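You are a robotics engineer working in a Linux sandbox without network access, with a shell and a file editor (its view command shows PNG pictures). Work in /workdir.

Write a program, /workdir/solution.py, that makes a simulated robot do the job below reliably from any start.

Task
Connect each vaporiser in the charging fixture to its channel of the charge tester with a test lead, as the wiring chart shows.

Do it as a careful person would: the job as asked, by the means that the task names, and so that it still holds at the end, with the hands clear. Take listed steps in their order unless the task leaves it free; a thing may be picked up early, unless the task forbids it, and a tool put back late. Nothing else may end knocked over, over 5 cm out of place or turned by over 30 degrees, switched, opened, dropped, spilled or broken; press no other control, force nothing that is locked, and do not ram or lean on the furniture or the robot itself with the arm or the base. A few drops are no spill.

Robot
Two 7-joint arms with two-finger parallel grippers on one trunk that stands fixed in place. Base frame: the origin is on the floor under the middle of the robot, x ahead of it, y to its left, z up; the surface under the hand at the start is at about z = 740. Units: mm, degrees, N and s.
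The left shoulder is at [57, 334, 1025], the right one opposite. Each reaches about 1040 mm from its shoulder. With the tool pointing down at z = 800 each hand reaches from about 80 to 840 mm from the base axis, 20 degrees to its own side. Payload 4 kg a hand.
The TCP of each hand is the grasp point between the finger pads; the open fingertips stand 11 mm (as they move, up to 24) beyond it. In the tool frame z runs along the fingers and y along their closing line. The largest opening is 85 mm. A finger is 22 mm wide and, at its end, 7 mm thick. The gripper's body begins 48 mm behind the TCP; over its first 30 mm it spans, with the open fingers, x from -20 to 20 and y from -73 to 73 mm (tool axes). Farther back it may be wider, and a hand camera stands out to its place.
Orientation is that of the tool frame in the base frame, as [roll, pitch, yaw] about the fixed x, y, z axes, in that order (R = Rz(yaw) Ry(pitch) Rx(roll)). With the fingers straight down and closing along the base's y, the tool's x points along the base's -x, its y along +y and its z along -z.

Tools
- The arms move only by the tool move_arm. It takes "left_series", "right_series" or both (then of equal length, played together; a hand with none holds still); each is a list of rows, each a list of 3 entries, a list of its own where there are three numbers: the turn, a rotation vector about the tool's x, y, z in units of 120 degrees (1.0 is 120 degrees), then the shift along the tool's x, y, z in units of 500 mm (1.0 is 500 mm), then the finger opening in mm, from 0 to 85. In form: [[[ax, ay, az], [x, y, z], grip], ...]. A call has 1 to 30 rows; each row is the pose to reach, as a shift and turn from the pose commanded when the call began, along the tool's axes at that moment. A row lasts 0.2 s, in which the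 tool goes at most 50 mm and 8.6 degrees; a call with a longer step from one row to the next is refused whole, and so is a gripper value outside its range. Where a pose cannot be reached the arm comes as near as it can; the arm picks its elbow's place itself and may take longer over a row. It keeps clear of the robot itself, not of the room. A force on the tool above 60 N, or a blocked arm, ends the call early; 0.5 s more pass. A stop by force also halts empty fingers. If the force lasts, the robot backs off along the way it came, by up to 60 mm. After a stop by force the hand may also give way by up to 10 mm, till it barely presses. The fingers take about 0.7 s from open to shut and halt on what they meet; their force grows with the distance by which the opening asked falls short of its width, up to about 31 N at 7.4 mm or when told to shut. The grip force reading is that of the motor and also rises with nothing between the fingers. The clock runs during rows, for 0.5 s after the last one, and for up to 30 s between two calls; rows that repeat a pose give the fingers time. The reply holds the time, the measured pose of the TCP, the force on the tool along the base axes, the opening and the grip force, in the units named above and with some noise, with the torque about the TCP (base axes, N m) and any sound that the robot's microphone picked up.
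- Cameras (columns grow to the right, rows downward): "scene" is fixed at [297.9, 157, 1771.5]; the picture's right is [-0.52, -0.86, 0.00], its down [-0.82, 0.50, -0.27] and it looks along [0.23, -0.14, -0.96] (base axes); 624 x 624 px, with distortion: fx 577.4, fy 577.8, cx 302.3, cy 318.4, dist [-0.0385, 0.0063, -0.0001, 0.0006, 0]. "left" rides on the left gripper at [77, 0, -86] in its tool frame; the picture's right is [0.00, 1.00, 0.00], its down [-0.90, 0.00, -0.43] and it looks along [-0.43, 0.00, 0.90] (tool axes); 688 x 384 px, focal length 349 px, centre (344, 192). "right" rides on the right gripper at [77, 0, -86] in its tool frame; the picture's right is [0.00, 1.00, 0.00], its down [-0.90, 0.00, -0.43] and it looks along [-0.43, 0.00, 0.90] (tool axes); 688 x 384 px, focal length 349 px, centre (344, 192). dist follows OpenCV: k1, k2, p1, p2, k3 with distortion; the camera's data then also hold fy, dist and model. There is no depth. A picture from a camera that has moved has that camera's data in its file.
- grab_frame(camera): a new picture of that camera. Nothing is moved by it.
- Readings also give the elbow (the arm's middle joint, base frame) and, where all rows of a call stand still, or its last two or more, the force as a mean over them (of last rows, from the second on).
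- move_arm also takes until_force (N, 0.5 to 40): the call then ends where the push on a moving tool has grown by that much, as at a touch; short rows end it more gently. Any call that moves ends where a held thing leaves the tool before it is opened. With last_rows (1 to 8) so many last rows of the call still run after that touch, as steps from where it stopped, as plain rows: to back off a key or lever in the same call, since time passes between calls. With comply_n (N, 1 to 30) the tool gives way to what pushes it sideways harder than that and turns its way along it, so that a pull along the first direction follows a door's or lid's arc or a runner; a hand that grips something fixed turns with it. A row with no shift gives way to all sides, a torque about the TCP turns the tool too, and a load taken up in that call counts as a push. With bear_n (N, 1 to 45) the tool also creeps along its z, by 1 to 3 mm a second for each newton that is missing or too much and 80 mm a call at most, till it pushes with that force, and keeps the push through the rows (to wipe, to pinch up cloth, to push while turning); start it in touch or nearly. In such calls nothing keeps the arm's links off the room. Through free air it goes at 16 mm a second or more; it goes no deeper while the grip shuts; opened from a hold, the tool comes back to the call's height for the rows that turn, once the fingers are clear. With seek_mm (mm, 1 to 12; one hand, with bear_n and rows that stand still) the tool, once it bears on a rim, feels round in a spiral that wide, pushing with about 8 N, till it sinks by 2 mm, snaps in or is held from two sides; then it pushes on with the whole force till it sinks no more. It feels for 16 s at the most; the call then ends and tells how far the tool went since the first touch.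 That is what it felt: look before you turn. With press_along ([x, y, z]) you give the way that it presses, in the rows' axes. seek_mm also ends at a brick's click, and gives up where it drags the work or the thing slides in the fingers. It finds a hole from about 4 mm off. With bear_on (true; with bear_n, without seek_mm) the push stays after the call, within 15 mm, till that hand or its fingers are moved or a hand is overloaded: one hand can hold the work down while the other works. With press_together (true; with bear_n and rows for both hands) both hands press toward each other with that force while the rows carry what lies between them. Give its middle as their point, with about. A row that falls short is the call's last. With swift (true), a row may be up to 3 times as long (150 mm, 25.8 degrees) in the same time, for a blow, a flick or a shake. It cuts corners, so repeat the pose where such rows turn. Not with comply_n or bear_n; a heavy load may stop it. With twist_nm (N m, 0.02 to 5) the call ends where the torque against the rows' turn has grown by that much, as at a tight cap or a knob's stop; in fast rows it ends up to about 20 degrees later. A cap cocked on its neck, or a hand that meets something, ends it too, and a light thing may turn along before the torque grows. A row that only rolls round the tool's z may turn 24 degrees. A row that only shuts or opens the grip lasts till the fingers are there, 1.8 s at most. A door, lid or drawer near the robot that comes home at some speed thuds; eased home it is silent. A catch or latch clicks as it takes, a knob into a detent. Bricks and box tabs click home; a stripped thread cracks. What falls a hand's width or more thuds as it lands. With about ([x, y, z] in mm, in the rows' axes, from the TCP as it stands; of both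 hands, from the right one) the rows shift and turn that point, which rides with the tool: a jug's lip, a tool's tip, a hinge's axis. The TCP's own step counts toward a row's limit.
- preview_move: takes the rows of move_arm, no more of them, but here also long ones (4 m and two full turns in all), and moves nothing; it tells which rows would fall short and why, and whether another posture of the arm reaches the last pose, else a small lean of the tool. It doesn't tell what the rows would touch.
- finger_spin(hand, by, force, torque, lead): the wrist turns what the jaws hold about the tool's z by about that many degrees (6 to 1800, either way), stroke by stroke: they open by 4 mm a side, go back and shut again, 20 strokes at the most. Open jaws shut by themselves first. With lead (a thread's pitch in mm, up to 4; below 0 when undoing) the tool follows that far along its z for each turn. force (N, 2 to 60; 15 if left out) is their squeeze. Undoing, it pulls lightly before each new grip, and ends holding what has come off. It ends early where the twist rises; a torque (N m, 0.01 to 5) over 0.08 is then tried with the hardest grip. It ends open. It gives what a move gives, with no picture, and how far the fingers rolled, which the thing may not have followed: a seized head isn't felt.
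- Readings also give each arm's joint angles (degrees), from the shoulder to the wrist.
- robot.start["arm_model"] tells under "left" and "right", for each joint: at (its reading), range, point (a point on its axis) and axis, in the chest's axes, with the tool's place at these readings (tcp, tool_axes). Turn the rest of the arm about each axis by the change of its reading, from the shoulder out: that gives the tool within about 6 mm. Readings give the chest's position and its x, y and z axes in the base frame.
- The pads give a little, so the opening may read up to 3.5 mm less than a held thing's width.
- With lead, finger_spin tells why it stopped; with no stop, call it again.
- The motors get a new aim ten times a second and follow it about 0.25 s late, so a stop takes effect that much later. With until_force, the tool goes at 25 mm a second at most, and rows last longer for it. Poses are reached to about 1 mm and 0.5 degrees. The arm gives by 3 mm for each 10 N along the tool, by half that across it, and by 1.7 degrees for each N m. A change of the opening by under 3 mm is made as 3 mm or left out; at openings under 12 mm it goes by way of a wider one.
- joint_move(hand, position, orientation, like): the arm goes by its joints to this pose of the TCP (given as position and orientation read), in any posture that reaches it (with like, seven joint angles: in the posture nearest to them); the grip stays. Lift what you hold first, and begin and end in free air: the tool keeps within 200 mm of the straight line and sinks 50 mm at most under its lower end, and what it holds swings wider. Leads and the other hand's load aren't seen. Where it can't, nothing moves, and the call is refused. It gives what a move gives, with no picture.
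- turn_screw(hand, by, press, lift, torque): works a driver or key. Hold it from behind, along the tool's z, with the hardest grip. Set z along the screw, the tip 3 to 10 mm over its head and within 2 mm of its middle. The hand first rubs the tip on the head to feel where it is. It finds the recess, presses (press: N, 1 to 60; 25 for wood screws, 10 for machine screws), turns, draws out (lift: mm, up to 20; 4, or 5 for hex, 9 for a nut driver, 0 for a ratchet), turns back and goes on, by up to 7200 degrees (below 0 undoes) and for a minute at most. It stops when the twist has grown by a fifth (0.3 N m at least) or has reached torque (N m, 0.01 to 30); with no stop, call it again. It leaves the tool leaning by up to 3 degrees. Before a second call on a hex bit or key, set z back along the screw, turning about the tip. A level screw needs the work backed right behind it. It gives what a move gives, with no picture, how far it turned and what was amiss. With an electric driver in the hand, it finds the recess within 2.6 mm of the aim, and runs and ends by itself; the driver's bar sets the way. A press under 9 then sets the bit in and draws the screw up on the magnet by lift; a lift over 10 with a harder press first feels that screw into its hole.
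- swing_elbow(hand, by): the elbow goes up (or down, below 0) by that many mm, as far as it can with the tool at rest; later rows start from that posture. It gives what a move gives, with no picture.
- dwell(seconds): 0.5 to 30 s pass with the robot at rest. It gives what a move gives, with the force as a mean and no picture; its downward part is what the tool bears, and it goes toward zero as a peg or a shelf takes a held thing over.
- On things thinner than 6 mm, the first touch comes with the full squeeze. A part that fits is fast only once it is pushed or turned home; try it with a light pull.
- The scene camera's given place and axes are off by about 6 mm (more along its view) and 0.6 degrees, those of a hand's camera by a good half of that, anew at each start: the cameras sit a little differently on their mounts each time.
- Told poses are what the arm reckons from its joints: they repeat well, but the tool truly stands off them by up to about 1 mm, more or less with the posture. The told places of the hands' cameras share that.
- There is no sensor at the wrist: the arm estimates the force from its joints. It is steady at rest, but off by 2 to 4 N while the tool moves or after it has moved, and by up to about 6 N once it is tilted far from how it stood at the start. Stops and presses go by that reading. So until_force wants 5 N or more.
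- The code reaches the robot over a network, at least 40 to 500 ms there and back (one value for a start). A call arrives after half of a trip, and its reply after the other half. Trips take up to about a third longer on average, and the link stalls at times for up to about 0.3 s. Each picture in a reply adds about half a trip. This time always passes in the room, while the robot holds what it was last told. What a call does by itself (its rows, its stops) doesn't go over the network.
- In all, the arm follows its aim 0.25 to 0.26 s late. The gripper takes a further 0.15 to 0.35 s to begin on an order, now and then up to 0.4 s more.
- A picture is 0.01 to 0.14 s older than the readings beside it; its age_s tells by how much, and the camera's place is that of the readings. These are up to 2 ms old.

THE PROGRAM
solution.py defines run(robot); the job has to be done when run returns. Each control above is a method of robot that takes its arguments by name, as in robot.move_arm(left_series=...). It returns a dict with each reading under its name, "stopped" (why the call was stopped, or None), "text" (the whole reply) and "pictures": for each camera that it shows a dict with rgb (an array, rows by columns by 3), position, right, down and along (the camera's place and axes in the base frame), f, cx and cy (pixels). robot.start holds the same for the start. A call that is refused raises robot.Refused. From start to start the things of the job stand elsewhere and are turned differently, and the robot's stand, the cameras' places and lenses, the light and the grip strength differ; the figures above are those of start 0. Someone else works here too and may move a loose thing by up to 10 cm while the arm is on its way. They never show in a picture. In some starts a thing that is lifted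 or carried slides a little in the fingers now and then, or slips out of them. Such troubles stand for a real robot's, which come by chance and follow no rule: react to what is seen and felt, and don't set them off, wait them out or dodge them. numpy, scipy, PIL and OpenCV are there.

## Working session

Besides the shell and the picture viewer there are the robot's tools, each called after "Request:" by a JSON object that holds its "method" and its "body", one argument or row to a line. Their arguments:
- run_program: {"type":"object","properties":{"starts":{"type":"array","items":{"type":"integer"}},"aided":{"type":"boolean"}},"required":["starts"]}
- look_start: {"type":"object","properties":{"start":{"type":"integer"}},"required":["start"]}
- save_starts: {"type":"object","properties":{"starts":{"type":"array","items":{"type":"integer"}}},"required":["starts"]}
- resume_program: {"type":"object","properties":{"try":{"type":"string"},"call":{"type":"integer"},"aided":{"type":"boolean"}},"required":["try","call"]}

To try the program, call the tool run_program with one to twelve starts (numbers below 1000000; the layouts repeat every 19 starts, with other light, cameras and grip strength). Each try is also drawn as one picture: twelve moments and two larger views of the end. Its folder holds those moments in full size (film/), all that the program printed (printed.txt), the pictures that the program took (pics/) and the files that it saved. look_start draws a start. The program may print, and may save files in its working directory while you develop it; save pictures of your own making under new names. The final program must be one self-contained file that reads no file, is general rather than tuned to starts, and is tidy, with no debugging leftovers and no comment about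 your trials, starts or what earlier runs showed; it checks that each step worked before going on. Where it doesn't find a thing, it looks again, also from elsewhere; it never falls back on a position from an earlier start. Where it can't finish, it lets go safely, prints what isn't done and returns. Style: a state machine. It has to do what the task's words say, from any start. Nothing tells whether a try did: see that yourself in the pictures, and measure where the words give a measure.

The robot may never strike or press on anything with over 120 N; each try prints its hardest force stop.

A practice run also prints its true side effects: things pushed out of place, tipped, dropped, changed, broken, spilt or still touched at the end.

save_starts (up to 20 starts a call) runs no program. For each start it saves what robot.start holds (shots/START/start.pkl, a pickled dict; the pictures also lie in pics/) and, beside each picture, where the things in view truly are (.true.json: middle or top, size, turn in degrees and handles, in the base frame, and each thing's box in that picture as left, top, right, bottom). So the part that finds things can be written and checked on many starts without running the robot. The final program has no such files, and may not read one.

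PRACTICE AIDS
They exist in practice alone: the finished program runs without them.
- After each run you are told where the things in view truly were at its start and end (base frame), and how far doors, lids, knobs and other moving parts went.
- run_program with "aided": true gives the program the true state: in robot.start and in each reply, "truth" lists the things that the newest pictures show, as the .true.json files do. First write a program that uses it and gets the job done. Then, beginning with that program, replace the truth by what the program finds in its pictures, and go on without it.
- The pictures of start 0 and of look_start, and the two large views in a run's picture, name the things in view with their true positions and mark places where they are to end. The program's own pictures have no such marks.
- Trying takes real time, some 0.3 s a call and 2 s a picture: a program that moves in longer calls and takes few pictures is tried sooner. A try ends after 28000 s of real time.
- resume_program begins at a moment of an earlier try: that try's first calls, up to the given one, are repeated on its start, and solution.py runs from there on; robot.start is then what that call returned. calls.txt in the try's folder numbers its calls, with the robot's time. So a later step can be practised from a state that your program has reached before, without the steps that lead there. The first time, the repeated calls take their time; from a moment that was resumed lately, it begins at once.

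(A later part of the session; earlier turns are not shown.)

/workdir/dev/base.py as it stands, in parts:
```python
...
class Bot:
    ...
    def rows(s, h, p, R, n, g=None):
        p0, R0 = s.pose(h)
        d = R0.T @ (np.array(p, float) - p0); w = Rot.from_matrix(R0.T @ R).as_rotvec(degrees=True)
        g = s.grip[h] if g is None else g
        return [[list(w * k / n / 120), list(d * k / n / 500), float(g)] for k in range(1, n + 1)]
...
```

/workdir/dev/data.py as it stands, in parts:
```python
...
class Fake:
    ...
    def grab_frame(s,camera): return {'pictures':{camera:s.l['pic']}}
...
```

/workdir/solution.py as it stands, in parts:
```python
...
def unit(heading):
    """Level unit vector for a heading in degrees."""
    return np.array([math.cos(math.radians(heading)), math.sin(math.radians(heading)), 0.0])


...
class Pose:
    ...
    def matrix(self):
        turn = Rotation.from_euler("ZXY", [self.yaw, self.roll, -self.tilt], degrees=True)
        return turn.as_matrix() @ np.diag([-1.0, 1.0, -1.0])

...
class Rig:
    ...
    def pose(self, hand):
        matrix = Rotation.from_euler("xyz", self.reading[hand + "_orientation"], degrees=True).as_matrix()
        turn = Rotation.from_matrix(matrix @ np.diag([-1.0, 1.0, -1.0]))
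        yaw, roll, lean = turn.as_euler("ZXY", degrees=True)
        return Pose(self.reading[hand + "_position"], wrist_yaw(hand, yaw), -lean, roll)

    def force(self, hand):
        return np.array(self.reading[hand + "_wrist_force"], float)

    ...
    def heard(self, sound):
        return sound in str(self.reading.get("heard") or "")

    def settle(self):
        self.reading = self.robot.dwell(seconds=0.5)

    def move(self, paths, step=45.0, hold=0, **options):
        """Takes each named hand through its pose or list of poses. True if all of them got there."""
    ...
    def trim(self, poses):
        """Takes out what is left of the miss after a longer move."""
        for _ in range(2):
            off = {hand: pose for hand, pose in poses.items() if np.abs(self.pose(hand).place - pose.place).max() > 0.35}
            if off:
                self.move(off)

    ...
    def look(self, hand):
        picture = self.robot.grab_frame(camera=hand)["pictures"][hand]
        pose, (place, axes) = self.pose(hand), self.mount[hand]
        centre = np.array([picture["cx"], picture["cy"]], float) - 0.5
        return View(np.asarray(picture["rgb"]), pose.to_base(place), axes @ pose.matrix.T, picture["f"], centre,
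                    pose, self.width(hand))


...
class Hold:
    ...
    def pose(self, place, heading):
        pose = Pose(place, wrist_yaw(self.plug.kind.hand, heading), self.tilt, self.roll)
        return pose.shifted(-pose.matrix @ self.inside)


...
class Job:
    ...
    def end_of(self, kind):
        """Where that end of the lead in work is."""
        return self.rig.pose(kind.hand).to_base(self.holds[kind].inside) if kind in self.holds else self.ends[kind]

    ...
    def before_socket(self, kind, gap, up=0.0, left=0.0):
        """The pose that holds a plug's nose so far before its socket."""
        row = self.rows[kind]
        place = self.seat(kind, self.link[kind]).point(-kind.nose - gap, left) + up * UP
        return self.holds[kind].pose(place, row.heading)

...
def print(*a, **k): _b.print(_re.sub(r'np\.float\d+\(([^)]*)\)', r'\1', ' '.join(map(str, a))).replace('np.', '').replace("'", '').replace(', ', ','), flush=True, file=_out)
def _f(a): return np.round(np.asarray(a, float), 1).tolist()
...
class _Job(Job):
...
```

```bash
cd /workdir; cat src/d_leads.py; sed -n 1,50p src/c_bench.py; cat dev/tail.py dev/rec.py dev/x1.py dev/sum.sh
```

```text
# ---------------------------------------------------------------- leads on the mat

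RELIEF = 9.0            # length of the sleeve behind a plug's body
CABLE = 3.5
CABLE_LENGTH = 420.0    # from sleeve to sleeve
SPAN = CABLE_LENGTH + 2.0 * RELIEF + (SMALL.length + LARGE.length) / 2.0     # between the plugs of a taut lead


@dataclass(eq=False)
class Plug:
    """A plug lying flat; its place is the middle of its body and its heading that of its nose."""
    kind: Kind
    place: np.ndarray
    heading: float
    score: float = 0.0

    def point(self, ahead, left=0.0):
        return self.place + np.multiply.outer(ahead, unit(self.heading)) + np.multiply.outer(left, unit(self.heading + 90.0))

    @property
    def tail(self):
        return self.point(-self.kind.length / 2.0 - RELIEF)


def unhidden(view):
    """Pixels that the hand's own fingers leave free."""
    tip, half = fingertip(view.opening), view.opening / 2.0
    corners = view.project(view.tool.to_base([[-11, -half, tip], [-11, half, tip], [11, 0, tip]]))
    rows, columns = np.indices(view.rgb.shape[:2])
    return (rows < corners[2, 1] - 4) | ((columns > corners[0, 0] + 1) & (columns < corners[1, 0] - 1))


def against_mat(view):
    """Each pixel's red, green and blue as multiples of the green mat's, which fills most of the view."""
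    smooth = cv2.GaussianBlur(view.rgb.astype(np.float32), (0, 0), 0.6) + 6.0
    middle = smooth[20:240, 190:500].reshape(-1, 3)
    tint = middle[:, 1] / middle[:, 0]
    low, high = np.percentile(tint, [50, 80])
    return smooth / np.median(middle[(tint >= low) & (tint <= high)], axis=0)


def whiteness(view):
    """0 on the mat and 1 on a lead or any other pale thing, also where it is so bright that its tint is lost."""
    red, green, _ = cv2.split(against_mat(view))
    pale = np.clip((np.log(red / green) - 0.07) / 0.2, 0.0, 1.0) * np.clip((green - 0.3) / 0.2, 0.0, 1.0)
    glaring = (cv2.GaussianBlur(view.rgb[..., 0].astype(np.float32), (0, 0), 0.6) - 225.0) / 22.0
    return np.maximum(pale, np.minimum(glaring, 1.0))


def bareness(view):
    """Where the view shows the bare mat, lit or shaded."""
    red, green, blue = cv2.split(cv2.blur(against_mat(view), (3, 3)))
    return (np.abs(np.log(red / green)) < 0.2) & (np.abs(np.log(blue / green)) < 0.15) & (green > 0.35)


def plug_probes(kind, slant):
    """Points (ahead, left, up, from the body's middle) that must look white (+) or not (-), with weights.
    `slant` is the direction from the camera, in the same axes, per unit of depth."""
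    half_length, half_width = kind.length / 2.0, kind.width / 2.0
    swell = 0.36 * kind.height * np.abs(slant)
    long, wide, tip = half_length + swell[0], half_width + swell[1], half_length + kind.nose + abs(slant[0])
    groups = []

    def add(weight, aheads, lefts):
        points = np.array([(a, side * left, 0.0) for a in aheads for left in lefts for side in (-1.0, 1.0)])
        groups.append(np.c_[points, np.full(len(points), weight / len(points))])

    body = np.linspace(2.0 - half_length, half_length - 2.0, 7)
    add(0.15, body, [0.5 * half_width])
    add(0.3, body, [wide - 1.0])
    add(-0.3, body, [wide + 1.0])
    add(0.12, [1.0 - long], [4.2, half_width - 1.5])
    add(-0.2, [-long - 1.0, -long - 4.0], [4.6, half_width - 1.0])
    add(0.12, -half_length - np.array([3.0, 7.0, 11.0, 14.0]), [0.5])
    add(0.2, [tip - 1.0, tip - 3.5], [1.0, kind.nose_width / 2.0 - 1.5])
    add(-0.16, [tip + 1.0], [1.0, kind.nose_width / 2.0 - 1.5])
    add(-0.08, [tip + 4.0], [0.5])
    return np.concatenate(groups)


def fit_plug(view, white, kind, near, headings, reach):
    """The plug of this kind that best fits a whiteness image around a place; a perfect fit scores 1."""
    def best_of(plug, turns, shifts):
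        best = Plug(kind, plug.place, plug.heading, -9.0)
        for heading in plug.heading + turns:
            axes = np.array([unit(heading), unit(heading + 90.0), UP])
            ray = axes @ (plug.place - view.place)
            probes = plug_probes(kind, ray[:2] / -ray[2])
            places = plug.place + np.array([(a, b, 0.0) for a in shifts for b in shifts]) @ axes
            seen = values_at(white, view.project(places[:, None] + probes[:, :3] @ axes))
            scores = 1.0 - np.abs(seen - (probes[:, 3] > 0)) @ np.abs(probes[:, 3])
            if scores.max() > best.score:
                best = Plug(kind, places[scores.argmax()], heading, scores.max())
        return best

    plug = best_of(Plug(kind, near, 0.0), np.asarray(headings, float), np.arange(-reach, reach + 0.1, 1.0))
    plug = best_of(plug, np.arange(-6.0, 6.1, 2.0), np.arange(-1.5, 1.6, 0.5))
    return best_of(plug, np.arange(-1.5, 1.6, 0.5), np.arange(-0.6, 0.61, 0.2))


def looks_seated(view, plug):
    """Whether a view from above shows a plug's body ending just where it does at this place."""
    white, kind = whiteness(view), plug.kind
    sides = np.array([-1.0, 1.0]) * (kind.width / 2.0 - 1.8)
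    body, behind = (np.array([values_at(white, view.project(plug.point(ahead - kind.length / 2.0, sides))) for ahead in aheads])
                    for aheads in ((3.0, 6.0, 9.0), (-2.5, -3.5)))
    return body.mean() > 0.75 and behind.mean(axis=0).min() < 0.5


def fit_held_plug(views, kind, inside, tilt):
    """How a plug sits in the fingers, from how far it reaches in views over different parts of the mat.
    Returns its middle in the tool frame and the tool's tilt that holds it level; the given ones if that isn't seen."""
    camera, steps = views[0].tool.to_tool(views[0].place), np.arange(0.0, 40.0, 0.25)
    tints = [np.log(red / green) for red, green, _ in (cv2.split(against_mat(view)) for view in views)]
    half, rise = kind.length / 2.0, kind.height / 2.0
    corners = np.array([[half + kind.nose, 0.0, 0.0], [half + kind.nose - 1.8, 0.0, kind.socket[1] / 2.0 - 1.4],
                        [0.5 - half, 0.0, 0.5 - rise]])

    def seen_end(way, lefts):
        points = inside + np.multiply.outer(steps, [-way, 0.0, 0.0])[:, None] + np.multiply.outer(lefts, [0.0, 1.0, 0.0])
        tint = np.min([values_at(image, view.project(view.tool.to_base(points))) for view, image in zip(views, tints)], axis=0)
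        end = np.argmax(tint.mean(axis=1) < 0.5 * np.median(tint[:24]))
        return way * steps[end] if abs(tint[end + 6:end + 10].mean()) < 0.09 else np.nan

    def placed(change):
        return inside + [change[0], 0.0, change[1]] + corners @ Pose(inside, 0.0, tilt + change[2]).matrix

    def misses(change):
        rays = placed(change)[1:] - camera
        ends = inside[0] - camera[0] - rays[:, 0] * (inside[2] - camera[2]) / rays[:, 2]
        return np.r_[(ends - seen) / 0.4, change / [2.0, 2.5, 15.0]]

    seen = np.array([seen_end(1.0, [-1.5, 0.0, 1.5]), seen_end(-1.0, np.array([-1.0, 1.0]) * (kind.width / 2.0 - 2.0))])
    fit = None if np.isnan(seen).any() else optimize.least_squares(misses, np.zeros(3))
    if fit is None or fit.cost > 8.0:
        return inside, tilt
    # A push dips the nose a little. The hand can lean only so far, and then the nose is what has to meet the socket.
    level = np.clip(tilt + fit.x[2] + 1.5, -2.5, 22.0)
    return placed(fit.x)[0] - corners[0] @ Pose(inside, 0.0, level).matrix, level


def disc(width):
    return cv2.getStructuringElement(cv2.MORPH_ELLIPSE, (width, width))


def wider_than(mask, width):
    """The parts of a mask that a disc of this width fits into."""
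    return cv2.morphologyEx(mask.astype(np.uint8), cv2.MORPH_OPEN, disc(width)) > 0


class MatMap:
    """Top view of the mat at one millimetre a cell, pieced together from views that look down on it."""

    def __init__(self, views, low, high, level):
        self.low, self.level = np.array(low, float), level
        cells = np.moveaxis(np.mgrid[low[0]:high[0], low[1]:high[1]], 0, -1)
        self.points = np.dstack([cells, np.full(cells.shape[:2], level + 2.5)])
        self.views, self.whites = views, [whiteness(view) for view in views]
        layers, faults = [], []
        for view, white in zip(views, self.whites):
            red = cv2.GaussianBlur(view.rgb[..., 0].astype(np.float32), (0, 0), 0.6)
            shine = red / (cv2.medianBlur(view.rgb[..., 0].copy(), 31) + 5.0)
            layer = view.sample(np.dstack([white, shine, bareness(view), unhidden(view)]), self.points)
            layers.append(np.nan_to_num(layer))
            faults.append(np.where(layer[..., 3] > 0.99, np.abs(view.project(self.points)[..., 1] - 135.0), np.inf))
        self.source = np.argmin(faults, axis=0)
        self.seen = np.isfinite(np.min(faults, axis=0))
        layer = np.take_along_axis(np.array(layers), self.source[None, ..., None], axis=0)[0] * self.seen[..., None]
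        self.white, self.shine, self.bare = layer[..., 0], layer[..., 1], layer[..., 2] > 0.5

    def extent(self):
        """The cells within the mat's outline."""
        joined = ~wider_than(~wider_than(self.bare, 7), 25)
        joined &= joined.sum(axis=0) > 0.45 * self.seen.sum(axis=0)
        outline = cv2.convexHull(max(blobs(joined, 1), key=len).astype(np.int32))
        return cv2.fillConvexPoly(np.zeros(self.bare.shape, np.uint8), outline, 1) > 0

    def at(self, layer, points):
        cells = np.asarray(points)[..., :2] - self.low
        return ndimage.map_coordinates(layer.astype(np.float32, copy=False), [cells[..., 0], cells[..., 1]], order=1)

    def cell(self, points):
        """Index of the cells nearest to these points."""
        return tuple(np.clip(np.round(points[..., :2] - self.low).astype(int), 0, np.array(self.seen.shape) - 1).T)

    def headroom(self, heights, points):
        """The least height of these points over the raised cells of a layer of heights."""
        under = heights[self.cell(points)]
        return np.min(points[:, 2] - self.level - under, where=under > 0.0, initial=np.inf)

    def clutter(self, plug):
        """How high leads lie in each cell, with this plug left out."""
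        kind, white = plug.kind, (self.white > 0.5).astype(np.uint8)
        view = self.views[self.source[self.cell(plug.place)]]
        corners = [plug.point(a * (kind.length / 2.0 + RELIEF), b * (kind.width / 2.0 + 1.2)) + c * kind.height / 2.0 * UP
                   for a, b, c in itertools.product((-1, 1), repeat=3)]
        cells = view.meet(view.project(corners), UP, self.level + 2.5)[:, :2] - self.low
        cv2.fillConvexPoly(white, cv2.convexHull(np.round(16.0 * cells[:, ::-1]).astype(np.int32)), 0, shift=4)
        return np.where(wider_than(white, 9), LARGE.height, CABLE * cv2.medianBlur(white, 3))

    def plugs(self, where):
        """The plugs that lie flat in these cells, best fits first."""
        depth = cv2.distanceTransform(((self.white > 0.5) & self.seen).astype(np.uint8), cv2.DIST_L2, 5)
        depth = cv2.GaussianBlur(depth, (0, 0), 2.0) * where
        peaks = np.argwhere((depth == ndimage.maximum_filter(depth, 9)) & (depth > 4.2) & (depth < 16.0))
        fits, tried = [], []
        for cell in sorted(map(tuple, peaks), key=lambda cell: -depth[cell]):
            view, white, near = self.views[self.source[cell]], self.whites[self.source[cell]], self.low + cell
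            if len(tried) < 60 and all(np.linalg.norm(place - near) > 8.0 for place in tried):
                tried.append(near)
                fits += [fit_plug(view, white, kind, np.r_[near, self.level + kind.height / 2.0], range(0, 360, 10), 6.0)
                         for kind in KINDS]
        plugs = []
        for plug in sorted(fits, key=lambda plug: -plug.score):
            if plug.score > 0.55 and all(np.linalg.norm(plug.place - other.place) > 12.0 for other in plugs):
                plugs.append(plug)
        return plugs

    def trace(self, plug, ends):
        """Follows every smooth white line from a plug for the length of a cable.
        Returns, for each of the plugs `ends`, the cost of the best way there."""
        stride, turns = 3.0, np.array([0.0, 3.5, -3.5, 8.0, -8.0, 14.0, -14.0, 22.0, -22.0])
        ridge = cv2.GaussianBlur(self.white * np.clip((self.shine - 1.05) / 0.45, 0.3, 1.0), (0, 0), 0.8)
        ridge = np.minimum(ridge / 0.8, 1.0)
        places, headings, costs = plug.tail[None, :2], np.array([plug.heading + 180.0]), np.zeros(1)
        results = np.full(len(ends), np.inf)
        for count in range(1, int((CABLE_LENGTH + 25.0) / stride)):
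            parents = np.repeat(np.arange(len(costs)), len(turns))
            turn = np.tile(turns, len(costs))
            headings = headings[parents] + turn
            places = places[parents] + stride * np.c_[np.cos(np.radians(headings)), np.sin(np.radians(headings))]
            costs = costs[parents] + 1.0 - self.at(ridge, places) + (turn / 18.0) ** 2
            order = np.argsort(costs)[:6000]
            keys = np.round(np.c_[places[order] / 1.2, headings[order] / 6.0]) @ [1e6, 1e3, 1.0]
            keep = order[np.sort(np.unique(keys, return_index=True)[1])[:1200]]
            places, headings, costs = places[keep], headings[keep], costs[keep]
            if count * stride > CABLE_LENGTH - 60.0:
                for k, end in enumerate(ends):
                    gaps = end.tail[:2] - places
                    length = count * stride + gaps @ unit(end.heading)[:2]
                    total = (costs + (np.linalg.norm(gaps, axis=1) / 2.5) ** 2 + (wrap(headings - end.heading) / 20.0) ** 2
                             + 12.0 * np.log1p(((length - CABLE_LENGTH) / 12.0) ** 2))
                    results[k] = min(results[k], total.min())
        return results


# ---------------------------------------------------------------- fixture, tester and chart

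@dataclass(frozen=True)
class Kind:
    """A kind of plug with its row of sockets, and the hand that works it."""
    name: str
    hand: str
    length: float        # of the plug's body
    width: float
    height: float
    nose: float          # length of the metal nose
    nose_width: float
    pitch: float         # between sockets
    socket: tuple        # width and height of a socket's rim
    housing: tuple       # half length and height of what holds the sockets
    setback: float       # the fingers take the body this far behind its middle


SMALL = Kind("small", "left", 24.0, 13.0, 8.0, 7.0, 8.5, 48.0, (11.3, 5.3), (132.0, 53.0), 2.0)
LARGE = Kind("large", "right", 26.0, 17.0, 9.0, 9.0, 12.0, 42.0, (14.5, 6.8), (117.0, 82.0), 4.0)
KINDS = (SMALL, LARGE)
OTHER = {SMALL: LARGE, LARGE: SMALL}
BENCH_HEIGHT = 740.0
SOCKET_HEIGHT = 40.0
SOCKET_SHADE = 1.3      # seen from above, a socket's dark opening appears this far below its axis
LINE = 64
HUES = {"red": 0.0, "yellow": 48.0, "green": 130.0, "blue": 222.0}


@dataclass
class Row:
    """Five sockets side by side, counted from the left; plugs go in along the heading."""
    kind: Kind
    middle: np.ndarray
    heading: float

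    def socket(self, index):
        return self.middle + np.multiply.outer(2.0 - np.asarray(index), self.kind.pitch * unit(self.heading + 90.0))

    def patch(self, index, across, up):
        """Points on the face around a socket, as the rows and columns of an upright picture."""
        return self.socket(index) + across[None, :, None] * unit(self.heading - 90.0) + up[:, None, None] * UP

    @property
    def mat(self):
        return self.middle[2] + SOCKET_SHADE - SOCKET_HEIGHT



# ---- debug tail (development only)
import builtins as _b, re as _re
_out = open('log.txt', 'w')
def print(*a, **k): _b.print(_re.sub(r'np\.float\d+\(([^)]*)\)', r'\1', ' '.join(map(str, a))).replace('np.', '').replace("'", '').replace(', ', ','), flush=True, file=_out)
def _f(a): return np.round(np.asarray(a, float), 1).tolist()
def _pp(p): return '%s y%.0f t%.0f r%.0f' % (_f(p.place), p.yaw, p.tilt, p.roll)
def _near(truth, name, place):
    c = [t for t in truth or [] if t['name'] == name]
    if not c: return None
    t = min(c, key=lambda t: np.linalg.norm(np.array(t['centre']) - place))
    return _f(np.array(t['centre']) - place), round(t['yaw'] + 90), t.get('tilt')
class _Job(Job):
    def work(s):
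        R = s.rig.robot
        state = s.begin
        while state is not None:
            R.tag = name = state.__name__
            if name == 'survey' and (len(s.seated[LARGE]) >= _LEADS or s.surveys >= _SURVEYS): break
            t = _tm.time(); state = state()
            if name not in ('release', 'begin', 'find_bench', 'calibrate', 'read_wiring', 'survey') and (name, state and state.__name__) not in (('insert', 'release'), ('clear_up', 'inspect'), ('inspect', 'survey'), ('lift', 'carry'), ('gauge', 'insert'), ('make_room', 'choose'), ('rake', 'inspect'), ('carry', 'insert')): print('[%d] %.0fs %s -> %s' % (R.n, R.last['clock'], name, state and state.__name__), s.note(name), flush=True)
    def note(s, name):
        R = s.rig.robot
        if name == 'find_sockets': return [(_f(r.middle), round(r.heading, 1)) for r in s.rows.values()]
        if name == 'choose' and s.lead and s.open_links and s.grasps: return s.lead.sure, s.make_way, [(_pp(g.pose), g.opening, round(g.cost)) for g in s.grasps.values() if g]
        if name == 'make_room': return _f(s.stroke[0].place), _pp(s.stroke[1]), s.stroke[2]
        if name == 'pick': return [(g and (_pp(g.pose), g.opening, round(g.plug.score, 2))) for g in s.grasps.values()], [s.rig.width(k.hand) for k in s.grasps]
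        if name == 'carry' and _DBG:
            out = []
            for k, h in s.holds.items():
                R.tag = 'dbg_' + name
                s.rig.look(k.hand); out.append(_near(R.truth, k.name + ' plug', s.rig.pose(k.hand).to_base(h.inside)))
            return out
        return ''
    def set_down(s, kind, wanted, anchor):
        spot = super().set_down(kind, wanted, anchor); print('    set_down', kind.name, _f(spot), 'anchor', _f(anchor)); return spot
    def insert(s):
        if _DBG == 2 and s.gaugings == 0: return s.gauge
        return super().insert()
    def gauge(s):
        k = s.in_turn; h = s.holds[k]; was = (_f(h.inside), h.tilt); r = super().gauge(); R = s.rig.robot
        for l in R.log[-3:]: l['hold'] = was; l['mount'] = s.rig.mount[k.hand]
        if _DBG: R.tag = 'dbg_gauge'; s.rig.look(k.hand)
        print('    gauge', k.name, was, '->', _f(h.inside), round(h.tilt, 1), _DBG and _near(R.truth, k.name + ' plug', s.end_of(k))); return r
    def push_home(s, kind, up, left):
        ok = super().push_home(kind, up, left)
        p = s.rig.pose(kind.hand); c = p.to_base(s.holds[kind].inside) - s.rows[kind].socket(s.link[kind])
        if not ok or up or left: print('    push', kind.name, up, left, ok, 'plug-socket', _f(c), 'tilt %.1f' % p.tilt, _f(s.rig.force(kind.hand)))
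        return ok
    def take(s, grasps):
        r = super().take(grasps)
        if r: print('    take failed', [k.name for k in r], [(_f(s.rig.pose(k.hand).place - g.pose.place)) for k, g in grasps.items()], 'widths', s.rig.robot.widths[-3:])
        return r
_pair = pair_plugs
def pair_plugs(*a):
    leads = _pair(*a)
    print('    leads', [([(int(p.place[0]), int(p.place[1]), round(p.score, 2)) for p in l.plugs.values()], l.sure) for l in leads])
    return leads
_tow = Room.plan_tow
def _pt(s, held, stuck):
    r = _tow(s, held, stuck); print('    tow', held.kind.name, 'stuck', _f(stuck.place), [x if x is None else _f(x) for x in r]); return r
Room.plan_tow = _pt
_ls = looks_seated
def looks_seated(view, plug):
    r = _ls(view, plug)
    if not r: print('    DOUBT', plug.kind.name, _f(plug.place))
    return r
_move = Rig.move
def _mv(s, paths, *a, **k):
    ok = _move(s, paths, *a, **k)
    if not ok and not s.reading['stopped'] and not k.get('until_force'): print('    SHORT', {h: (_pp(s.pose(h)), _pp(p[-1] if isinstance(p, list) else p), s.reading[h + '_joint angles']) for h, p in paths.items()})
    return ok
Rig.move = _mv
if _DBG == 2:
    _pg = Room.plan_grasp
    def _pg2(s, plug, to_tow=False, close_up=None):
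        g = _pg(s, plug, to_tow, close_up)
        if g and close_up and g.cost < 1:
            t = float(np.random.default_rng(int(plug.place[0] * 7)).choice([-10, -5, 0, 8, 14, 20])); spot = plug.point(-plug.kind.setback)
            p = Pose(spot, g.pose.yaw, t); p = p.shifted(spot - p.to_base([0.0, 0.0, fingertip(g.opening)]))
            low = p.to_base([(x, 0, fingertip(plug.kind.width)) for x in (-9.0, 9.0)])[:, 2].min()
            g = Grasp(plug, p.shifted((s.level + 0.7 - low) * UP), g.opening, 0)
        return g
    Room.plan_grasp = _pg2
def run(robot):
    R = _Rec(robot)
    t = _tm.time()
    try: _Job(R).work()
    finally: R.save(); print('real', round(_tm.time() - t))

# ---- recording wrapper (development only)
import pickle as _pk, time as _tm
class _Rec:
    def __init__(s, robot):
        s._r = robot; s.start = robot.start; s.Refused = robot.Refused; s.log = []; s.last = robot.start; s.tag = ''; s.n = 0; s.truth = None; s.widths = []
    def __getattr__(s, name):
        f = getattr(s._r, name)
        def call(**kw):
            r = f(**kw); s.n += 1
            if name == 'grab_frame':
                c = kw['camera']; s.truth = r.get('truth')
                s.log.append(dict(tag=s.tag, cam=c, pic=r['pictures'][c], call=s.n, state={k: v for k, v in s.last.items() if k not in ('pictures', 'arm_model')}, truth=r.get('truth')))
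            elif name != 'preview_move':
                s.last = r; s.widths.append((r['left_gripper_width'], r['right_gripper_width']))
                if (r.get('stopped') and 'until_force' not in kw) or (r.get('heard') and 'snap' not in str(r.get('heard'))): print('   [%d]' % s.n, name, 'stopped:', str(r.get('stopped'))[:90], 'heard:', r.get('heard'))
            return r
        return call
    def save(s):
        for l in s.log:
            l['pic'] = dict(l['pic']); l['pic']['png'] = cv2.imencode('.png', l['pic'].pop('rgb'))[1]
        _pk.dump(s.log, open('log.pkl', 'wb'))
import dataclasses as _dc
def _tr(s, hand, name, near):
    R = s.rig.robot; v = s.rig.look(hand)
    c = [t for t in R.truth or [] if t['name'] == name]
    t = min(c, key=lambda t: np.linalg.norm(np.array(t['centre']) - near))
    print('   truth', R.tag, t['centre'], 'yaw', t['yaw'], 'tilt', t['tilt'], t['foot_top_z']); return v, np.array(t['centre'])
def _x(s):
    R = s.rig.robot; rig = s.rig
    for kind, near in ((LARGE, np.array([537., -346, 748])), (SMALL, np.array([595., -40, 746]))):
        hand = kind.hand; side = _dc.replace(kind, width=kind.height, height=kind.width, nose_width=kind.socket[1] - 2.3)
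        s.raise_hands(); rig.opening[hand] = 50.0
        s.reach_in({hand: [Pose(np.r_[near[:2], 840.0], 90.0 * SIDE[hand])]})
        R.tag = 'x_before'; v, c = _tr(s, hand, kind.name + ' plug', near)
        fits = [fit_plug(v, whiteness(v), k, np.r_[c[:2], 740 + k.height / 2], range(0, 360, 10), 5.0) for k in (kind, side)]
        print(kind.name, [(_f(p.place), round(p.heading), round(p.score, 2)) for p in fits])
        p = max(fits, key=lambda p: p.score)
        facing = wrap(2.0 * p.heading + 180.0) / 2.0
        rig.opening[hand] = 0.0
        top = Pose(np.r_[p.place[:2], s.level + kind.width + fingertip(0.0)] + 6.0 * unit(facing), facing)
        rig.move({hand: [top.shifted(40 * UP), top.shifted(3 * UP)]})
        rig.move({hand: top.shifted(3 * UP)}, hold=4, bear_n=7.0)
        print('  on top', _f(rig.pose(hand).place - top.place), _f(rig.force(hand)))
        now = rig.pose(hand)
        rig.move({hand: now.shifted(-(kind.width + kind.height - 2) * unit(facing))}, step=1.5, hold=3, bear_n=7.0)
        print('  rolled', _f(rig.pose(hand).place - top.place), _f(rig.force(hand)))
        R.tag = 'x_pressed'; _tr(s, hand, kind.name + ' plug', c)
        rig.move({hand: rig.pose(hand).shifted(15 * UP)}, step=5)
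        rig.opening[hand] = 50.0
        rig.move({hand: Pose(np.r_[c[:2], 840.0], 90.0 * SIDE[hand])}, hold=2)
        R.tag = 'x_after'; v, c = _tr(s, hand, kind.name + ' plug', c)
        fits = [fit_plug(v, whiteness(v), k, np.r_[c[:2], 740 + k.height / 2], range(0, 360, 10), 5.0) for k in (kind, side)]
        print(kind.name, [(_f(p.place), round(p.heading), round(p.score, 2)) for p in fits])
_Job.make_room = _x
#!/bin/bash
for d in "$@"; do s=${d##*start}; echo "== $d (layout $((s%19)))"; grep -v "^    leads" $d/log.txt | grep -v "find_sockets -> read_wiring" | grep -v "pick -> lift" | grep -v "finish" | grep -v "lift -> tug" | grep -v "^real" | grep -v -E "choose -> pick \((True|False)_?,False_?,\[\([^)]*,[0-9]\),\([^)]*,[0-9]\)\]\)" | cut -c1-170; done
```

```bash
cd /workdir; cat runs/021_start52/log.txt | cut -c1-200 | head -70; cat > dev/x2.py <<'EOF'
def _tr(s, hand, name, near):
    R = s.rig.robot; v = s.rig.look(hand)
    c = [t for t in R.truth or [] if t['name'] == name]
    if not c: return None
    t = min(c, key=lambda t: np.linalg.norm(np.array(t['centre']) - near))
    return _f(np.array(t['centre']) - near), t['yaw'], t['tilt']
def _push(s, kind, up, left):
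    rig, hand = s.rig, kind.hand; way = unit(s.rows[kind].heading)
    for (u, l, deep) in ((4, 0, 5), (-4, 0, 5), (0, 0, 20)):
        start = s.before_socket(kind, 3.0, u, l)
        rig.move({hand: start}); rig.trim({hand: start}); rig.settle()
        f0 = rig.force(hand) @ way; out = []
        for k in range(1, 4 + deep):
            rig.robot.tag = 'x'
            rig.reading = rig.robot.move_arm(**{hand + '_series': [[[0, 0, 0], (start.matrix.T @ way / 500.0).tolist(), 0.0]] * 3})
            out.append('%d:%.1f/%.1f%s' % (k - 3, (rig.pose(hand).place - start.place) @ way - 3, f0 - rig.force(hand) @ way, '*' if rig.heard('snap') else ''))
            if rig.heard('snap'): break
        print(kind.name, u, l, ' '.join(out), _tr(s, hand, kind.name + ' plug', s.end_of(kind)))
        if u or l: rig.move({hand: start})
    return True
_Job.push_home = _push
EOF
./build 0 1 3; cat dev/x2.py >> solution.py
```

```text
[15] 19s find_sockets -> read_wiring [([656.3,190.1,778.3],0.0),([656.3,-94.1,778.9],-0.0)]
[27] 34s make_room -> rake ([621.5,-163.7,744.4],[625.8,-135.7,766.3] y0 t25 r0,80.0)
[42] 60s make_room -> rake ([629.3,280.3,743.9],[631.7,253.0,766.3] y-4 t25 r0,45.0)
    leads [([(461,270,1.0),(387,-179,0.97)],True_),([(578,285,1.0),(541,-163,0.9)],True_),([(551,266,0.99),(517,-189,0.91)],True_),([(388,180,0.98),(472,-267,0.97)],True_),([(576,211,0.82),(549,-233,0
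[59] 87s choose -> pick (True_,False_,[([578.9,283.5,764.9] y93 t0 r0,23.0,0),([541.4,-159.2,767.8] y-88 t0 r0,27.0,9)])
[71] 104s pick -> lift ([([579.1,283.0,764.9] y92 t0 r0,23.0,0.94),([541.5,-159.7,767.8] y-87 t0 r0,27.0,0.85)],[13.3,17.3])
    leads [([(552,266,1.0),(517,-190,0.92)],True_),([(461,270,1.0),(386,-180,0.97)],True_),([(577,211,0.99),(549,-234,0.96)],True_),([(388,180,0.99),(472,-267,0.97)],True_)]
[98] 142s choose -> pick (True_,False_,[([578.0,209.9,764.9] y107 t0 r0,23.0,0),([548.2,-230.5,764.8] y-72 t0 r0,27.0,0)])
[108] 157s pick -> lift ([([578.4,210.5,764.9] y107 t0 r0,23.0,0.93),([547.6,-229.6,764.8] y-71 t0 r0,27.0,0.94)],[13.0,17.3])
    leads [([(551,266,1.0),(517,-190,0.94)],True_),([(461,271,1.0),(387,-180,0.97)],True_),([(388,180,0.99),(472,-267,0.97)],True_)]
[136] 196s choose -> pick (True_,False_,[([551.6,264.7,764.9] y86 t0 r0,23.0,0),([517.5,-186.5,764.8] y-94 t0 r0,27.0,0)])
[148] 212s pick -> lift ([([551.3,264.4,764.9] y86 t0 r0,23.0,0.93),([517.3,-185.9,764.8] y-93 t0 r0,27.0,0.93)],[13.3,17.3])
   [150] move_arm stopped: stopped in row 1 (right hand): the held thing left the tool; the commanded pose is now the heard: None
[150] 214s lift -> clear_up 
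    set_down small [522.0,237.0,743.9] anchor [517.3,-188.7,771.4]
    leads [([(461,270,1.0),(387,-180,0.98)],True_),([(521,245,0.99),(517,-190,0.94)],True_),([(389,180,0.99),(472,-267,0.97)],True_)]
[169] 232s choose -> pick (True_,False_,[([522.0,243.3,764.9] y112 t0 r0,23.0,0),([517.8,-186.3,764.8] y-94 t0 r0,27.0,0)])
[179] 247s pick -> lift ([([521.9,244.0,764.9] y113 t0 r0,23.0,0.92),([517.5,-186.0,764.8] y-94 t0 r0,27.0,0.95)],[13.3,17.3])
    push large 0 0 False plug-socket [-16.6,-0.5,-8.5] tilt -3.0 [1.8,-1.3,2.3]
[196] 275s insert -> gauge 
    gauge large ([-4.0,-0.0,20.1],0) -> [-0.4,0.0,12.9] -2.5 0
    push large 0 0 False plug-socket [-17.9,-0.2,-1.7] tilt -3.3 [-2.5,-0.8,-1.2]
    push large 2 0 False plug-socket [-16.8,0.7,2.1] tilt -3.1 [-0.5,-0.8,3.0]
    push large -2 0 False plug-socket [-17.5,0.3,-2.5] tilt -2.9 [-3.4,-2.4,4.0]
[220] 304s insert -> regrip 
[227] 317s regrip -> clear_up 
[227] 317s clear_up -> unplug 
   [236] move_arm stopped: None heard: pop
[237] 332s unplug -> clear_up 
    set_down small [557.0,235.0,743.9] anchor [543.3,-136.0,779.9]
    leads [([(461,270,1.0),(387,-179,0.98)],True_),([(388,180,0.98),(472,-266,0.97)],True_),([(556,234,0.95),(546,-194,0.85)],True_)]
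[254] 350s choose -> pick (True_,False_,[([556.8,232.3,764.9] y89 t0 r0,23.0,0),([542.8,-193.2,764.8] y-27 t0 r0,27.0,0)])
    take failed [large] [[-0.3,-0.3,0.6],[-0.5,0.3,0.5]] widths [(23.0,27.4),(13.0,18.7),(22.7,27.4)]
[268] 371s pick -> clear_up ([([555.8,230.5,764.9] y85 t0 r0,23.0,0.8),([543.3,-195.2,764.8] y-30 t0 r0,27.0,0.62)],[22.7,27.4])
    leads [([(461,270,0.99),(387,-180,0.96)],True_),([(388,180,0.99),(473,-267,0.97)],True_),([(556,234,0.96),(548,-193,0.88)],True_)]
[280] 381s choose -> pick (True_,False_,[([556.5,232.7,764.9] y90 t0 r0,23.0,0),([544.8,-191.9,764.8] y-21 t0 r0,27.0,0)])
    take failed [large] [[-0.2,0.5,-0.1],[0.5,-0.1,0.1]] widths [(23.0,26.6),(13.3,18.7),(22.7,27.4)]
[294] 403s pick -> clear_up ([([555.5,230.8,764.9] y84 t0 r0,23.0,0.8),([547.6,-196.5,764.8] y-30 t0 r0,27.0,0.66)],[22.7,27.4])
    leads [([(461,270,0.99),(387,-179,0.97)],True_),([(390,181,0.98),(472,-267,0.98)],True_),([(557,236,0.91),(546,-193,0.86)],True_)]
[306] 413s choose -> pick (True_,False_,[([556.9,234.0,764.9] y86 t0 r0,23.0,0),([543.2,-191.7,764.8] y-22 t0 r0,27.0,0)])
    take failed [large] [[-0.1,-0.2,-0.3],[-0.3,-0.1,-0.3]] widths [(23.0,27.4),(13.0,19.1),(22.7,27.7)]
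[318] 433s pick -> clear_up ([([555.4,230.8,764.9] y84 t0 r0,23.0,0.79),([544.1,-193.4,764.8] y-26 t0 r0,27.0,0.61)],[22.7,27.7])
    leads [([(461,270,1.0),(387,-180,0.97)],True_),([(388,180,0.99),(472,-266,0.97)],True_),([(556,234,0.95),(548,-193,0.86)],True_)]
[330] 444s choose -> pick (True_,False_,[([388.9,178.6,764.9] y100 t0 r0,23.0,0),([471.9,-262.9,764.8] y-80 t0 r0,27.0,0)])
[342] 461s pick -> lift ([([389.1,178.9,764.9] y100 t0 r0,23.0,0.93),([471.3,-263.0,764.8] y-80 t0 r0,27.0,0.93)],[13.0,16.9])
    leads [([(461,270,1.0),(386,-180,0.97)],True_),([(556,234,0.95),(548,-193,0.85)],True_)]
[371] 503s choose -> pick (True_,False_,[([460.9,268.8,764.9] y82 t0 r0,23.0,0),([387.6,-176.4,764.8] y-100 t0 r0,27.0,0)])
[383] 520s pick -> lift ([([461.0,268.6,764.9] y82 t0 r0,23.0,0.9),([387.5,-175.9,764.8] y-99 t0 r0,27.0,0.95)],[13.0,16.9])
    leads [([(556,234,0.91),(548,-192,0.86)],True_)]
[411] 560s choose -> pick (True_,False,[([556.4,232.7,768.0] y88 t0 r0,23.0,9)])
[422] 575s pick -> tow ([([555.1,230.4,768.0] y83 t0 r0,23.0,0.71)],[13.3])
    tow small stuck [548.2,-192.7,744.4] [[470.1,250.4,894.4],[541.3,-153.3,744.4]]
   [423] move_arm stopped: None heard: pop
    set_down small [546.0,249.0,743.9] anchor [541.3,-153.3,744.4]
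[428] 588s tow -> clear_up 
    DOUBT small [644.3,238.1,779.9]
    DOUBT small [644.3,190.1,779.9]
    DOUBT small [644.3,238.1,779.9]
    DOUBT small [644.3,190.1,779.9]
    take failed [small] [[0.0,0.3,-0.1]] widths [(22.0,85.3),(0.0,85.3),(22.0,85.3)]
[444] 608s inspect -> clear_up 
[444] 608s clear_up -> unplug 
   [454] move_arm stopped: None heard: pop
[455] 626s unplug -> clear_up 
    set_down large [492.0,-186.0,744.4] anchor [544.3,238.0,779.9]
[472] 645s make_room -> rake ([606.7,194.3,743.9],[586.6,180.8,766.3] y-20 t25 r0,80.0)
    leads [([(535,294,0.99),(537,-140,0.8)],False_),([(544,229,0.68),(493,-172,0.91)],False_)]
[492] 676s choose -> pick (False_,False_,[([542.7,228.3,764.9] y32 t0 r0,23.0,0),([493.7,-168.3,764.8] y-94 t0 r0,27.0,0)])
    take failed [small] [[0.3,0.1,0.8],[-0.0,-0.1,0.7]] widths [(23.0,27.4),(15.1,16.9),(23.0,26.6)]
[506] 696s pick -> clear_up ([([542.0,230.4,764.9] y25 t0 r0,23.0,0.63),([493.4,-168.6,764.8] y-94 t0 r0,27.0,0.91)],[23.0,26.6])
```

Request:
{"method": "run_program", "body": {
  "starts": [1,2,3],
  "aided": true
}}

```text
start 1: the program ran to its end; ended at 246 s after 185 calls; force stops 0; side effects: none; picture: runs/023_start1/film.png
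truly, at the start (base frame, mm): test lead middle [254.0, 26.0, 742.0]; small plug middle [273.0, 254.0, 744.0], turned -5.0 degrees; large plug middle [236.0, -204.0, 744.0], turned 175.0 degrees; test lead middle [340.0, -35.0, 742.0]; small plug middle [372.0, 191.0, 744.0], turned -5.0 degrees; large plug middle [310.0, -263.0, 744.0], turned 172.0 degrees; test lead middle [348.0, -53.0, 743.0]; small plug middle [324.0, 170.0, 744.0], turned -7.0 degrees; large plug middle [421.0, -272.0, 745.0], turned -166.0 degrees; test lead middle [413.0, 49.0, 743.0]; small plug middle [471.0, 269.0, 744.0], turned -12.0 degrees; large plug middle [346.0, -171.0, 745.0], turned 163.0 degrees; test lead middle [423.0, -47.0, 742.0]; small plug middle [478.0, 175.0, 744.0], turned -14.0 degrees; large plug middle [369.0, -271.0, 744.0], turned 172.0 degrees; pink vaporiser middle [492.0, -365.0, 795.0], turned -96.0 degrees
truly, at the end (base frame, mm): test lead middle [254.0, 26.0, 742.0]; small plug middle [273.0, 254.0, 744.0], turned -5.0 degrees; large plug middle [236.0, -204.0, 744.0], turned 175.0 degrees; test lead middle [340.0, -35.0, 742.0]; small plug middle [372.0, 191.0, 744.0], turned -5.0 degrees; large plug middle [310.0, -263.0, 744.0], turned 172.0 degrees; test lead middle [348.0, -53.0, 744.0]; small plug middle [324.0, 170.0, 744.0], turned -7.0 degrees; large plug middle [421.0, -271.0, 745.0], turned -166.0 degrees; test lead middle [382.0, -2.0, 759.0]; small plug middle [493.0, 94.0, 780.0], turned -90.0 degrees; large plug middle [494.0, -95.0, 780.0], turned -90.0 degrees; test lead middle [407.0, -40.0, 742.0]; small plug middle [429.0, 189.0, 744.0], turned -9.0 degrees; large plug middle [369.0, -268.0, 744.0], turned 169.0 degrees; pink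 vaporiser middle [492.0, -365.0, 795.0], turned -96.0 degrees

start 2: the program ran to its end; ended at 217 s after 161 calls; force stops 0; side effects: none; picture: runs/023_start2/film.png
truly, at the start (base frame, mm): test lead middle [308.0, -151.0, 742.0]; small plug middle [276.0, 76.0, 744.0], turned 8.0 degrees; large plug middle [341.0, -379.0, 744.0], turned -172.0 degrees; test lead middle [386.0, -156.0, 742.0]; small plug middle [341.0, 68.0, 744.0], turned 12.0 degrees; large plug middle [430.0, -382.0, 744.0], turned -169.0 degrees; test lead middle [366.0, -45.0, 743.0]; small plug middle [344.0, 176.0, 744.0], turned 16.0 degrees; large plug middle [383.0, -264.0, 744.0], turned -156.0 degrees; test lead middle [476.0, -119.0, 743.0]; small plug middle [485.0, 106.0, 744.0], turned 1.0 degrees; large plug middle [504.0, -342.0, 744.0], turned -163.0 degrees; test lead middle [475.0, -37.0, 742.0]; small plug middle [441.0, 187.0, 744.0], turned 2.0 degrees; large plug middle [508.0, -261.0, 744.0], turned -177.0 degrees; pink vaporiser middle [542.0, -465.0, 795.0], turned -96.0 degrees
truly, at the end (base frame, mm): test lead middle [308.0, -151.0, 742.0]; small plug middle [276.0, 76.0, 744.0], turned 8.0 degrees; large plug middle [341.0, -379.0, 744.0], turned -172.0 degrees; test lead middle [386.0, -156.0, 742.0]; small plug middle [341.0, 68.0, 744.0], turned 12.0 degrees; large plug middle [430.0, -382.0, 744.0], turned -169.0 degrees; test lead middle [366.0, -45.0, 743.0]; small plug middle [344.0, 176.0, 744.0], turned 16.0 degrees; large plug middle [383.0, -264.0, 744.0], turned -156.0 degrees; test lead middle [446.0, -112.0, 758.0]; small plug middle [544.0, -6.0, 780.0], turned -91.0 degrees; large plug middle [543.0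, -195.0, 781.0], turned -90.0 degrees; test lead middle [433.0, -37.0, 743.0]; small plug middle [442.0, 187.0, 744.0], turned 6.0 degrees; large plug middle [422.0, -265.0, 744.0], turned -167.0 degrees; pink vaporiser middle [542.0, -465.0, 795.0], turned -96.0 degrees

start 3: the program ran to its end; ended at 184 s after 163 calls; force stops 0; side effects: none; picture: runs/023_start3/film.png
truly, at the start (base frame, mm): test lead middle [385.0, -6.0, 742.0]; small plug middle [382.0, 223.0, 744.0], turned 1.0 degrees; large plug middle [389.0, -237.0, 744.0], turned -179.0 degrees; test lead middle [448.0, -56.0, 742.0]; small plug middle [451.0, 173.0, 744.0], turned -1.0 degrees; large plug middle [446.0, -287.0, 744.0], turned 179.0 degrees; test lead middle [486.0, -19.0, 742.0]; small plug middle [487.0, 209.0, 744.0], turned 0.0 degrees; large plug middle [486.0, -250.0, 744.0], turned 180.0 degrees; test lead middle [552.0, -115.0, 742.0]; small plug middle [536.0, 113.0, 744.0], turned 4.0 degrees; large plug middle [568.0, -345.0, 744.0], turned -176.0 degrees; test lead middle [628.0, -103.0, 742.0]; small plug middle [617.0, 125.0, 744.0], turned 2.0 degrees; large plug middle [637.0, -334.0, 744.0], turned -178.0 degrees; pink vaporiser middle [642.0, -415.0, 795.0], turned -96.0 degrees
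truly, at the end (base frame, mm): test lead middle [385.0, -6.0, 742.0]; small plug middle [382.0, 223.0, 744.0], turned 1.0 degrees; large plug middle [389.0, -237.0, 744.0], turned -179.0 degrees; test lead middle [448.0, -56.0, 742.0]; small plug middle [451.0, 173.0, 744.0], turned -1.0 degrees; large plug middle [446.0, -287.0, 744.0], turned 179.0 degrees; test lead middle [486.0, -19.0, 742.0]; small plug middle [487.0, 209.0, 744.0], turned 0.0 degrees; large plug middle [486.0, -250.0, 744.0], turned 180.0 degrees; test lead middle [552.0, -115.0, 742.0]; small plug middle [536.0, 113.0, 744.0], turned 4.0 degrees; large plug middle [568.0, -345.0, 744.0], turned -176.0 degrees; test lead middle [583.0, -74.0, 756.0]; small plug middle [644.0, 44.0, 780.0], turned -91.0 degrees; large plug middle [643.0, -145.0, 781.0], turned -89.0 degrees; pink vaporiser middle [642.0, -415.0, 795.0], turned -96.0 degrees
```

```bash
cd /workdir; for s in 1 2 3; do grep -E "^(small|large)" runs/023_start$s/log.txt; done
```

```text
small 4 0 -2:-1.9/-0.4 -1:-0.8/-0.4 0:0.1/0.3 1:0.1/2.4 2:0.1/3.7 3:0.2/5.3 4:0.2/6.7 5:0.3/8.1 ([-0.4,-0.5,-0.2],-90.0,90)
small -4 0 -2:-7.0/-0.0 -1:-5.5/-0.5 0:-4.7/-0.7 1:-3.8/-0.5 2:-2.6/-0.7 3:-1.6/-1.0 4:-0.4/-1.3 5:-0.3/-1.6 ([-0.6,-0.2,0.9],-90.0,91)
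small 0 0 -2:-1.5/0.6 -1:-0.8/0.4 0:0.1/1.9 1:0.1/3.1 2:0.1/4.7 3:0.1/6.0 4:0.1/7.8 5:0.2/10.2 6:0.2/11.7 7:0.3/13.1 8:0.3/14.5 9:0.4/16.3 10:0.4/17.5 11:6.7/9.2* ([-0.9,-1.0,0.2],-90.0,89)
large 4 0 -2:-3.0/-0.2 -1:-1.2/1.1 0:-1.0/3.2 1:-1.0/4.1 2:-1.0/5.5 3:-0.8/6.3 4:-0.8/7.8 5:-0.7/9.3 ([1.1,0.5,0.0],-90.0,87)
large -4 0 -2:-4.8/-0.3 -1:-3.6/-0.8 0:-2.5/-0.6 1:-1.4/-0.8 2:-0.5/-1.2 3:-0.5/1.3 4:-0.4/3.2 5:-0.4/3.7 ([0.9,-0.4,0.8],-90.0,90)
large 0 0 -2:-2.2/0.3 -1:-1.3/0.3 0:-0.9/2.8 1:-0.8/4.5 2:-0.8/5.8 3:-0.8/7.5 4:-0.8/9.4 5:-0.8/9.3 6:-0.8/10.8 7:-0.8/12.4 8:-0.4/12.8 9:-0.3/14.9 10:-0.3/15.7 11:-0.2/17.2 12:-0.2/18.9 13:-0.2/20.4 14:-0.1/21.9 15:-0.1/24.0 16:0.0/25.7 17:0.1/27.1 18:8.8/14.6* ([0.7,-0.1,1.7],-90.0,91)
small 4 0 -2:-2.2/-0.2 -1:-1.0/-0.7 0:-0.1/-0.3 1:-0.1/1.5 2:-0.1/3.2 3:-0.0/4.6 4:-0.0/6.0 5:0.2/7.0 ([-0.2,0.9,-0.2],-90.0,89)
small -4 0 -2:-5.5/-0.4 -1:-4.4/-0.6 0:-3.1/-0.2 1:-2.0/0.2 2:-1.9/0.2 3:-0.6/0.7 4:0.6/0.7 5:1.6/1.1 ([0.5,0.2,-0.7],-90.0,88)
small 0 0 -2:-1.9/0.4 -1:-1.2/0.8 0:-0.7/1.6 1:0.1/2.6 2:0.4/3.1 3:0.7/4.6 4:1.1/6.1 5:1.2/7.2 6:1.4/8.0 7:1.7/9.3 8:2.0/11.1 9:2.1/12.2 10:2.7/13.4 11:2.7/13.7 12:2.8/15.8 13:6.5/11.5* ([0.6,0.7,0.3],-90.0,88)
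large 4 0 -2:-2.8/0.0 -1:-1.0/-0.8 0:-1.0/2.1 1:-0.9/4.5 2:-0.9/6.2 3:-0.8/8.4 4:-0.7/9.9 5:-0.7/9.8 ([0.7,-0.1,-0.1],-90.0,89)
large -4 0 -2:-5.7/0.7 -1:-5.4/0.8 0:-3.7/0.7 1:-3.0/0.7 2:-1.7/1.2 3:-0.6/1.3 4:-0.5/1.5 5:-0.4/4.3 ([0.6,0.3,0.1],-90.0,90)
large 0 0 -2:-1.8/1.3 -1:-0.8/1.0 0:0.2/0.7 1:0.6/3.4 2:0.6/4.0 3:1.2/4.6 4:1.3/5.7 5:1.7/6.4 6:2.8/6.6 7:3.1/8.2 8:3.3/9.1 9:3.7/9.8 10:4.1/11.1 11:6.7/10.3* ([1.1,0.3,0.7],-90.0,88)
small 4 0 -2:-1.9/1.1 -1:-1.0/0.0 0:-0.0/2.2 1:-0.0/3.6 2:0.1/4.8 3:0.1/6.7 4:0.2/8.4 5:0.2/10.7 ([-0.3,0.3,-0.0],-90.0,89)
small -4 0 -2:-0.2/0.8 -1:-0.2/1.8 0:-0.1/3.8 1:-0.0/5.3 2:-0.0/7.2 3:0.7/7.4 4:1.1/6.9 5:2.3/9.0 ([-0.6,0.1,1.1],-90.0,93)
small 0 0 -2:-2.4/0.3 -1:-1.4/1.9 0:-0.2/0.9 1:-0.0/3.0 2:-0.0/3.8 3:0.1/5.7 4:0.1/7.5 5:0.2/9.6 6:0.2/11.4 7:0.2/13.0 8:0.2/14.9 9:0.3/16.7 10:0.3/18.7 11:0.4/20.6 12:0.4/22.3 13:7.1/12.0* ([-0.2,0.2,0.6],-90.0,92)
large 4 0 -2:-2.6/-1.4 -1:-1.6/-0.8 0:-0.7/1.2 1:-0.7/2.4 2:-0.7/4.0 3:-0.6/6.2 4:-0.5/7.8 5:-0.5/9.4 ([1.0,1.0,-0.2],-90.0,89)
large -4 0 -2:-5.7/-0.9 -1:-4.5/-0.4 0:-3.7/-0.0 1:-2.9/0.9 2:-1.4/1.2 3:-0.4/2.2 4:-0.3/3.3 5:-0.2/5.1 ([0.8,0.1,-0.3],-90.0,87)
large 0 0 -2:-2.0/-0.4 -1:-1.0/-0.2 0:-0.4/1.5 1:-0.1/2.1 2:1.0/4.0 3:1.5/5.6 4:1.5/6.5 5:1.6/8.3 6:2.0/8.8 7:2.8/7.6 8:3.1/8.4 9:3.9/10.2 10:3.9/11.5 11:6.1/8.3 12:6.8/8.6* ([1.5,0.2,0.4],-89.0,88)
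```

```bash
cd /workdir; ls runs | awk -F_ '{print $1}' | sort | uniq -c | tr '\n' ' '; echo; for d in runs/01[0-9]_* runs/021_*; do if grep -q -E "push .* False|left the tool" $d/log.txt 2>/dev/null; then echo "== $d: $(grep -c 'push .* False' $d/log.txt) misses, $(grep -c 'left the tool' $d/log.txt) drops"; fi; done; for d in runs/017_* runs/021_*; do grep -H -E "push |gauge |left the tool" $d/log.txt | cut -c6-170; done | grep -v start52
```

```text
      1 003       1 004       1 005       1 006       1 007       1 008       2 009       9 010       8 011       1 012       4 013       4 014       6 015       6 016       8 017       3 018       2 019       3 020      10 021       1 022       3 023 
== runs/014_start0: 5 misses, 0 drops
== runs/015_start18: 3 misses, 1 drops
== runs/015_start4: 15 misses, 1 drops
== runs/016_start19: 11 misses, 0 drops
== runs/016_start28: 4 misses, 0 drops
== runs/016_start29: 9 misses, 2 drops
== runs/016_start32: 27 misses, 0 drops
== runs/016_start34: 14 misses, 0 drops
== runs/016_start35: 30 misses, 1 drops
== runs/017_start12: 0 misses, 1 drops
== runs/017_start14: 1 misses, 0 drops
== runs/017_start4: 0 misses, 1 drops
== runs/021_start52: 4 misses, 1 drops
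017_start12/log.txt:   [112] move_arm stopped: stopped in row 1 (right hand): the held thing left the tool; the commanded pose is now the heard: None
017_start14/log.txt:    push large 0 0 False plug-socket [-16.1,-0.2,-0.7] tilt -1.5 [1.2,-0.1,0.3]
017_start14/log.txt:[82] 109s insert -> gauge 
017_start14/log.txt:    gauge large ([-4.2,-0.0,21.9],0) -> [-4.2,0.0,21.2] -0.8 ([0.3,-0.0,2.3],0,88)
017_start4/log.txt:   [94] move_arm stopped: stopped in row 6 (left hand): the held thing left the tool; the commanded pose is now the  heard: thud
```

```bash
cd /workdir; sed -n 178,200p runs/021_start52/calls.txt | cut -c1-220
```

```text
178 245.8 s move_arm
179 247.1 s move_arm
180 248.0 s move_arm
181 249.5 s move_arm
182 253.6 s move_arm
183 254.9 s move_arm
184 255.8 s move_arm
185 256.7 s move_arm
186 257.7 s move_arm
187 261.4 s move_arm
188 262.7 s move_arm
189 264.4 s move_arm
190 265.9 s move_arm
191 266.9 s move_arm
192 267.8 s move_arm
193 268.7 s move_arm
194 272.7 s move_arm
195 273.7 s move_arm
196 275.0 s move_arm
197 276.3 s move_arm
198 276.5 s grab_frame
199 277.8 s move_arm
200 278.0 s grab_frame
```

```bash
cd /workdir; cat > solution.py <<'EOF'
import numpy as np
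def run(robot):
    p = np.array(robot.start['right_position'])
    r = robot.grab_frame(camera='right')
    c = [t for t in r['truth'] if t['name'] == 'large plug']
    t = min(c, key=lambda t: np.linalg.norm(np.array(t['centre']) - p))
    print(p, robot.start['right_orientation'], robot.start['right_gripper_width'], t)
EOF
```

```text
(no output)
```

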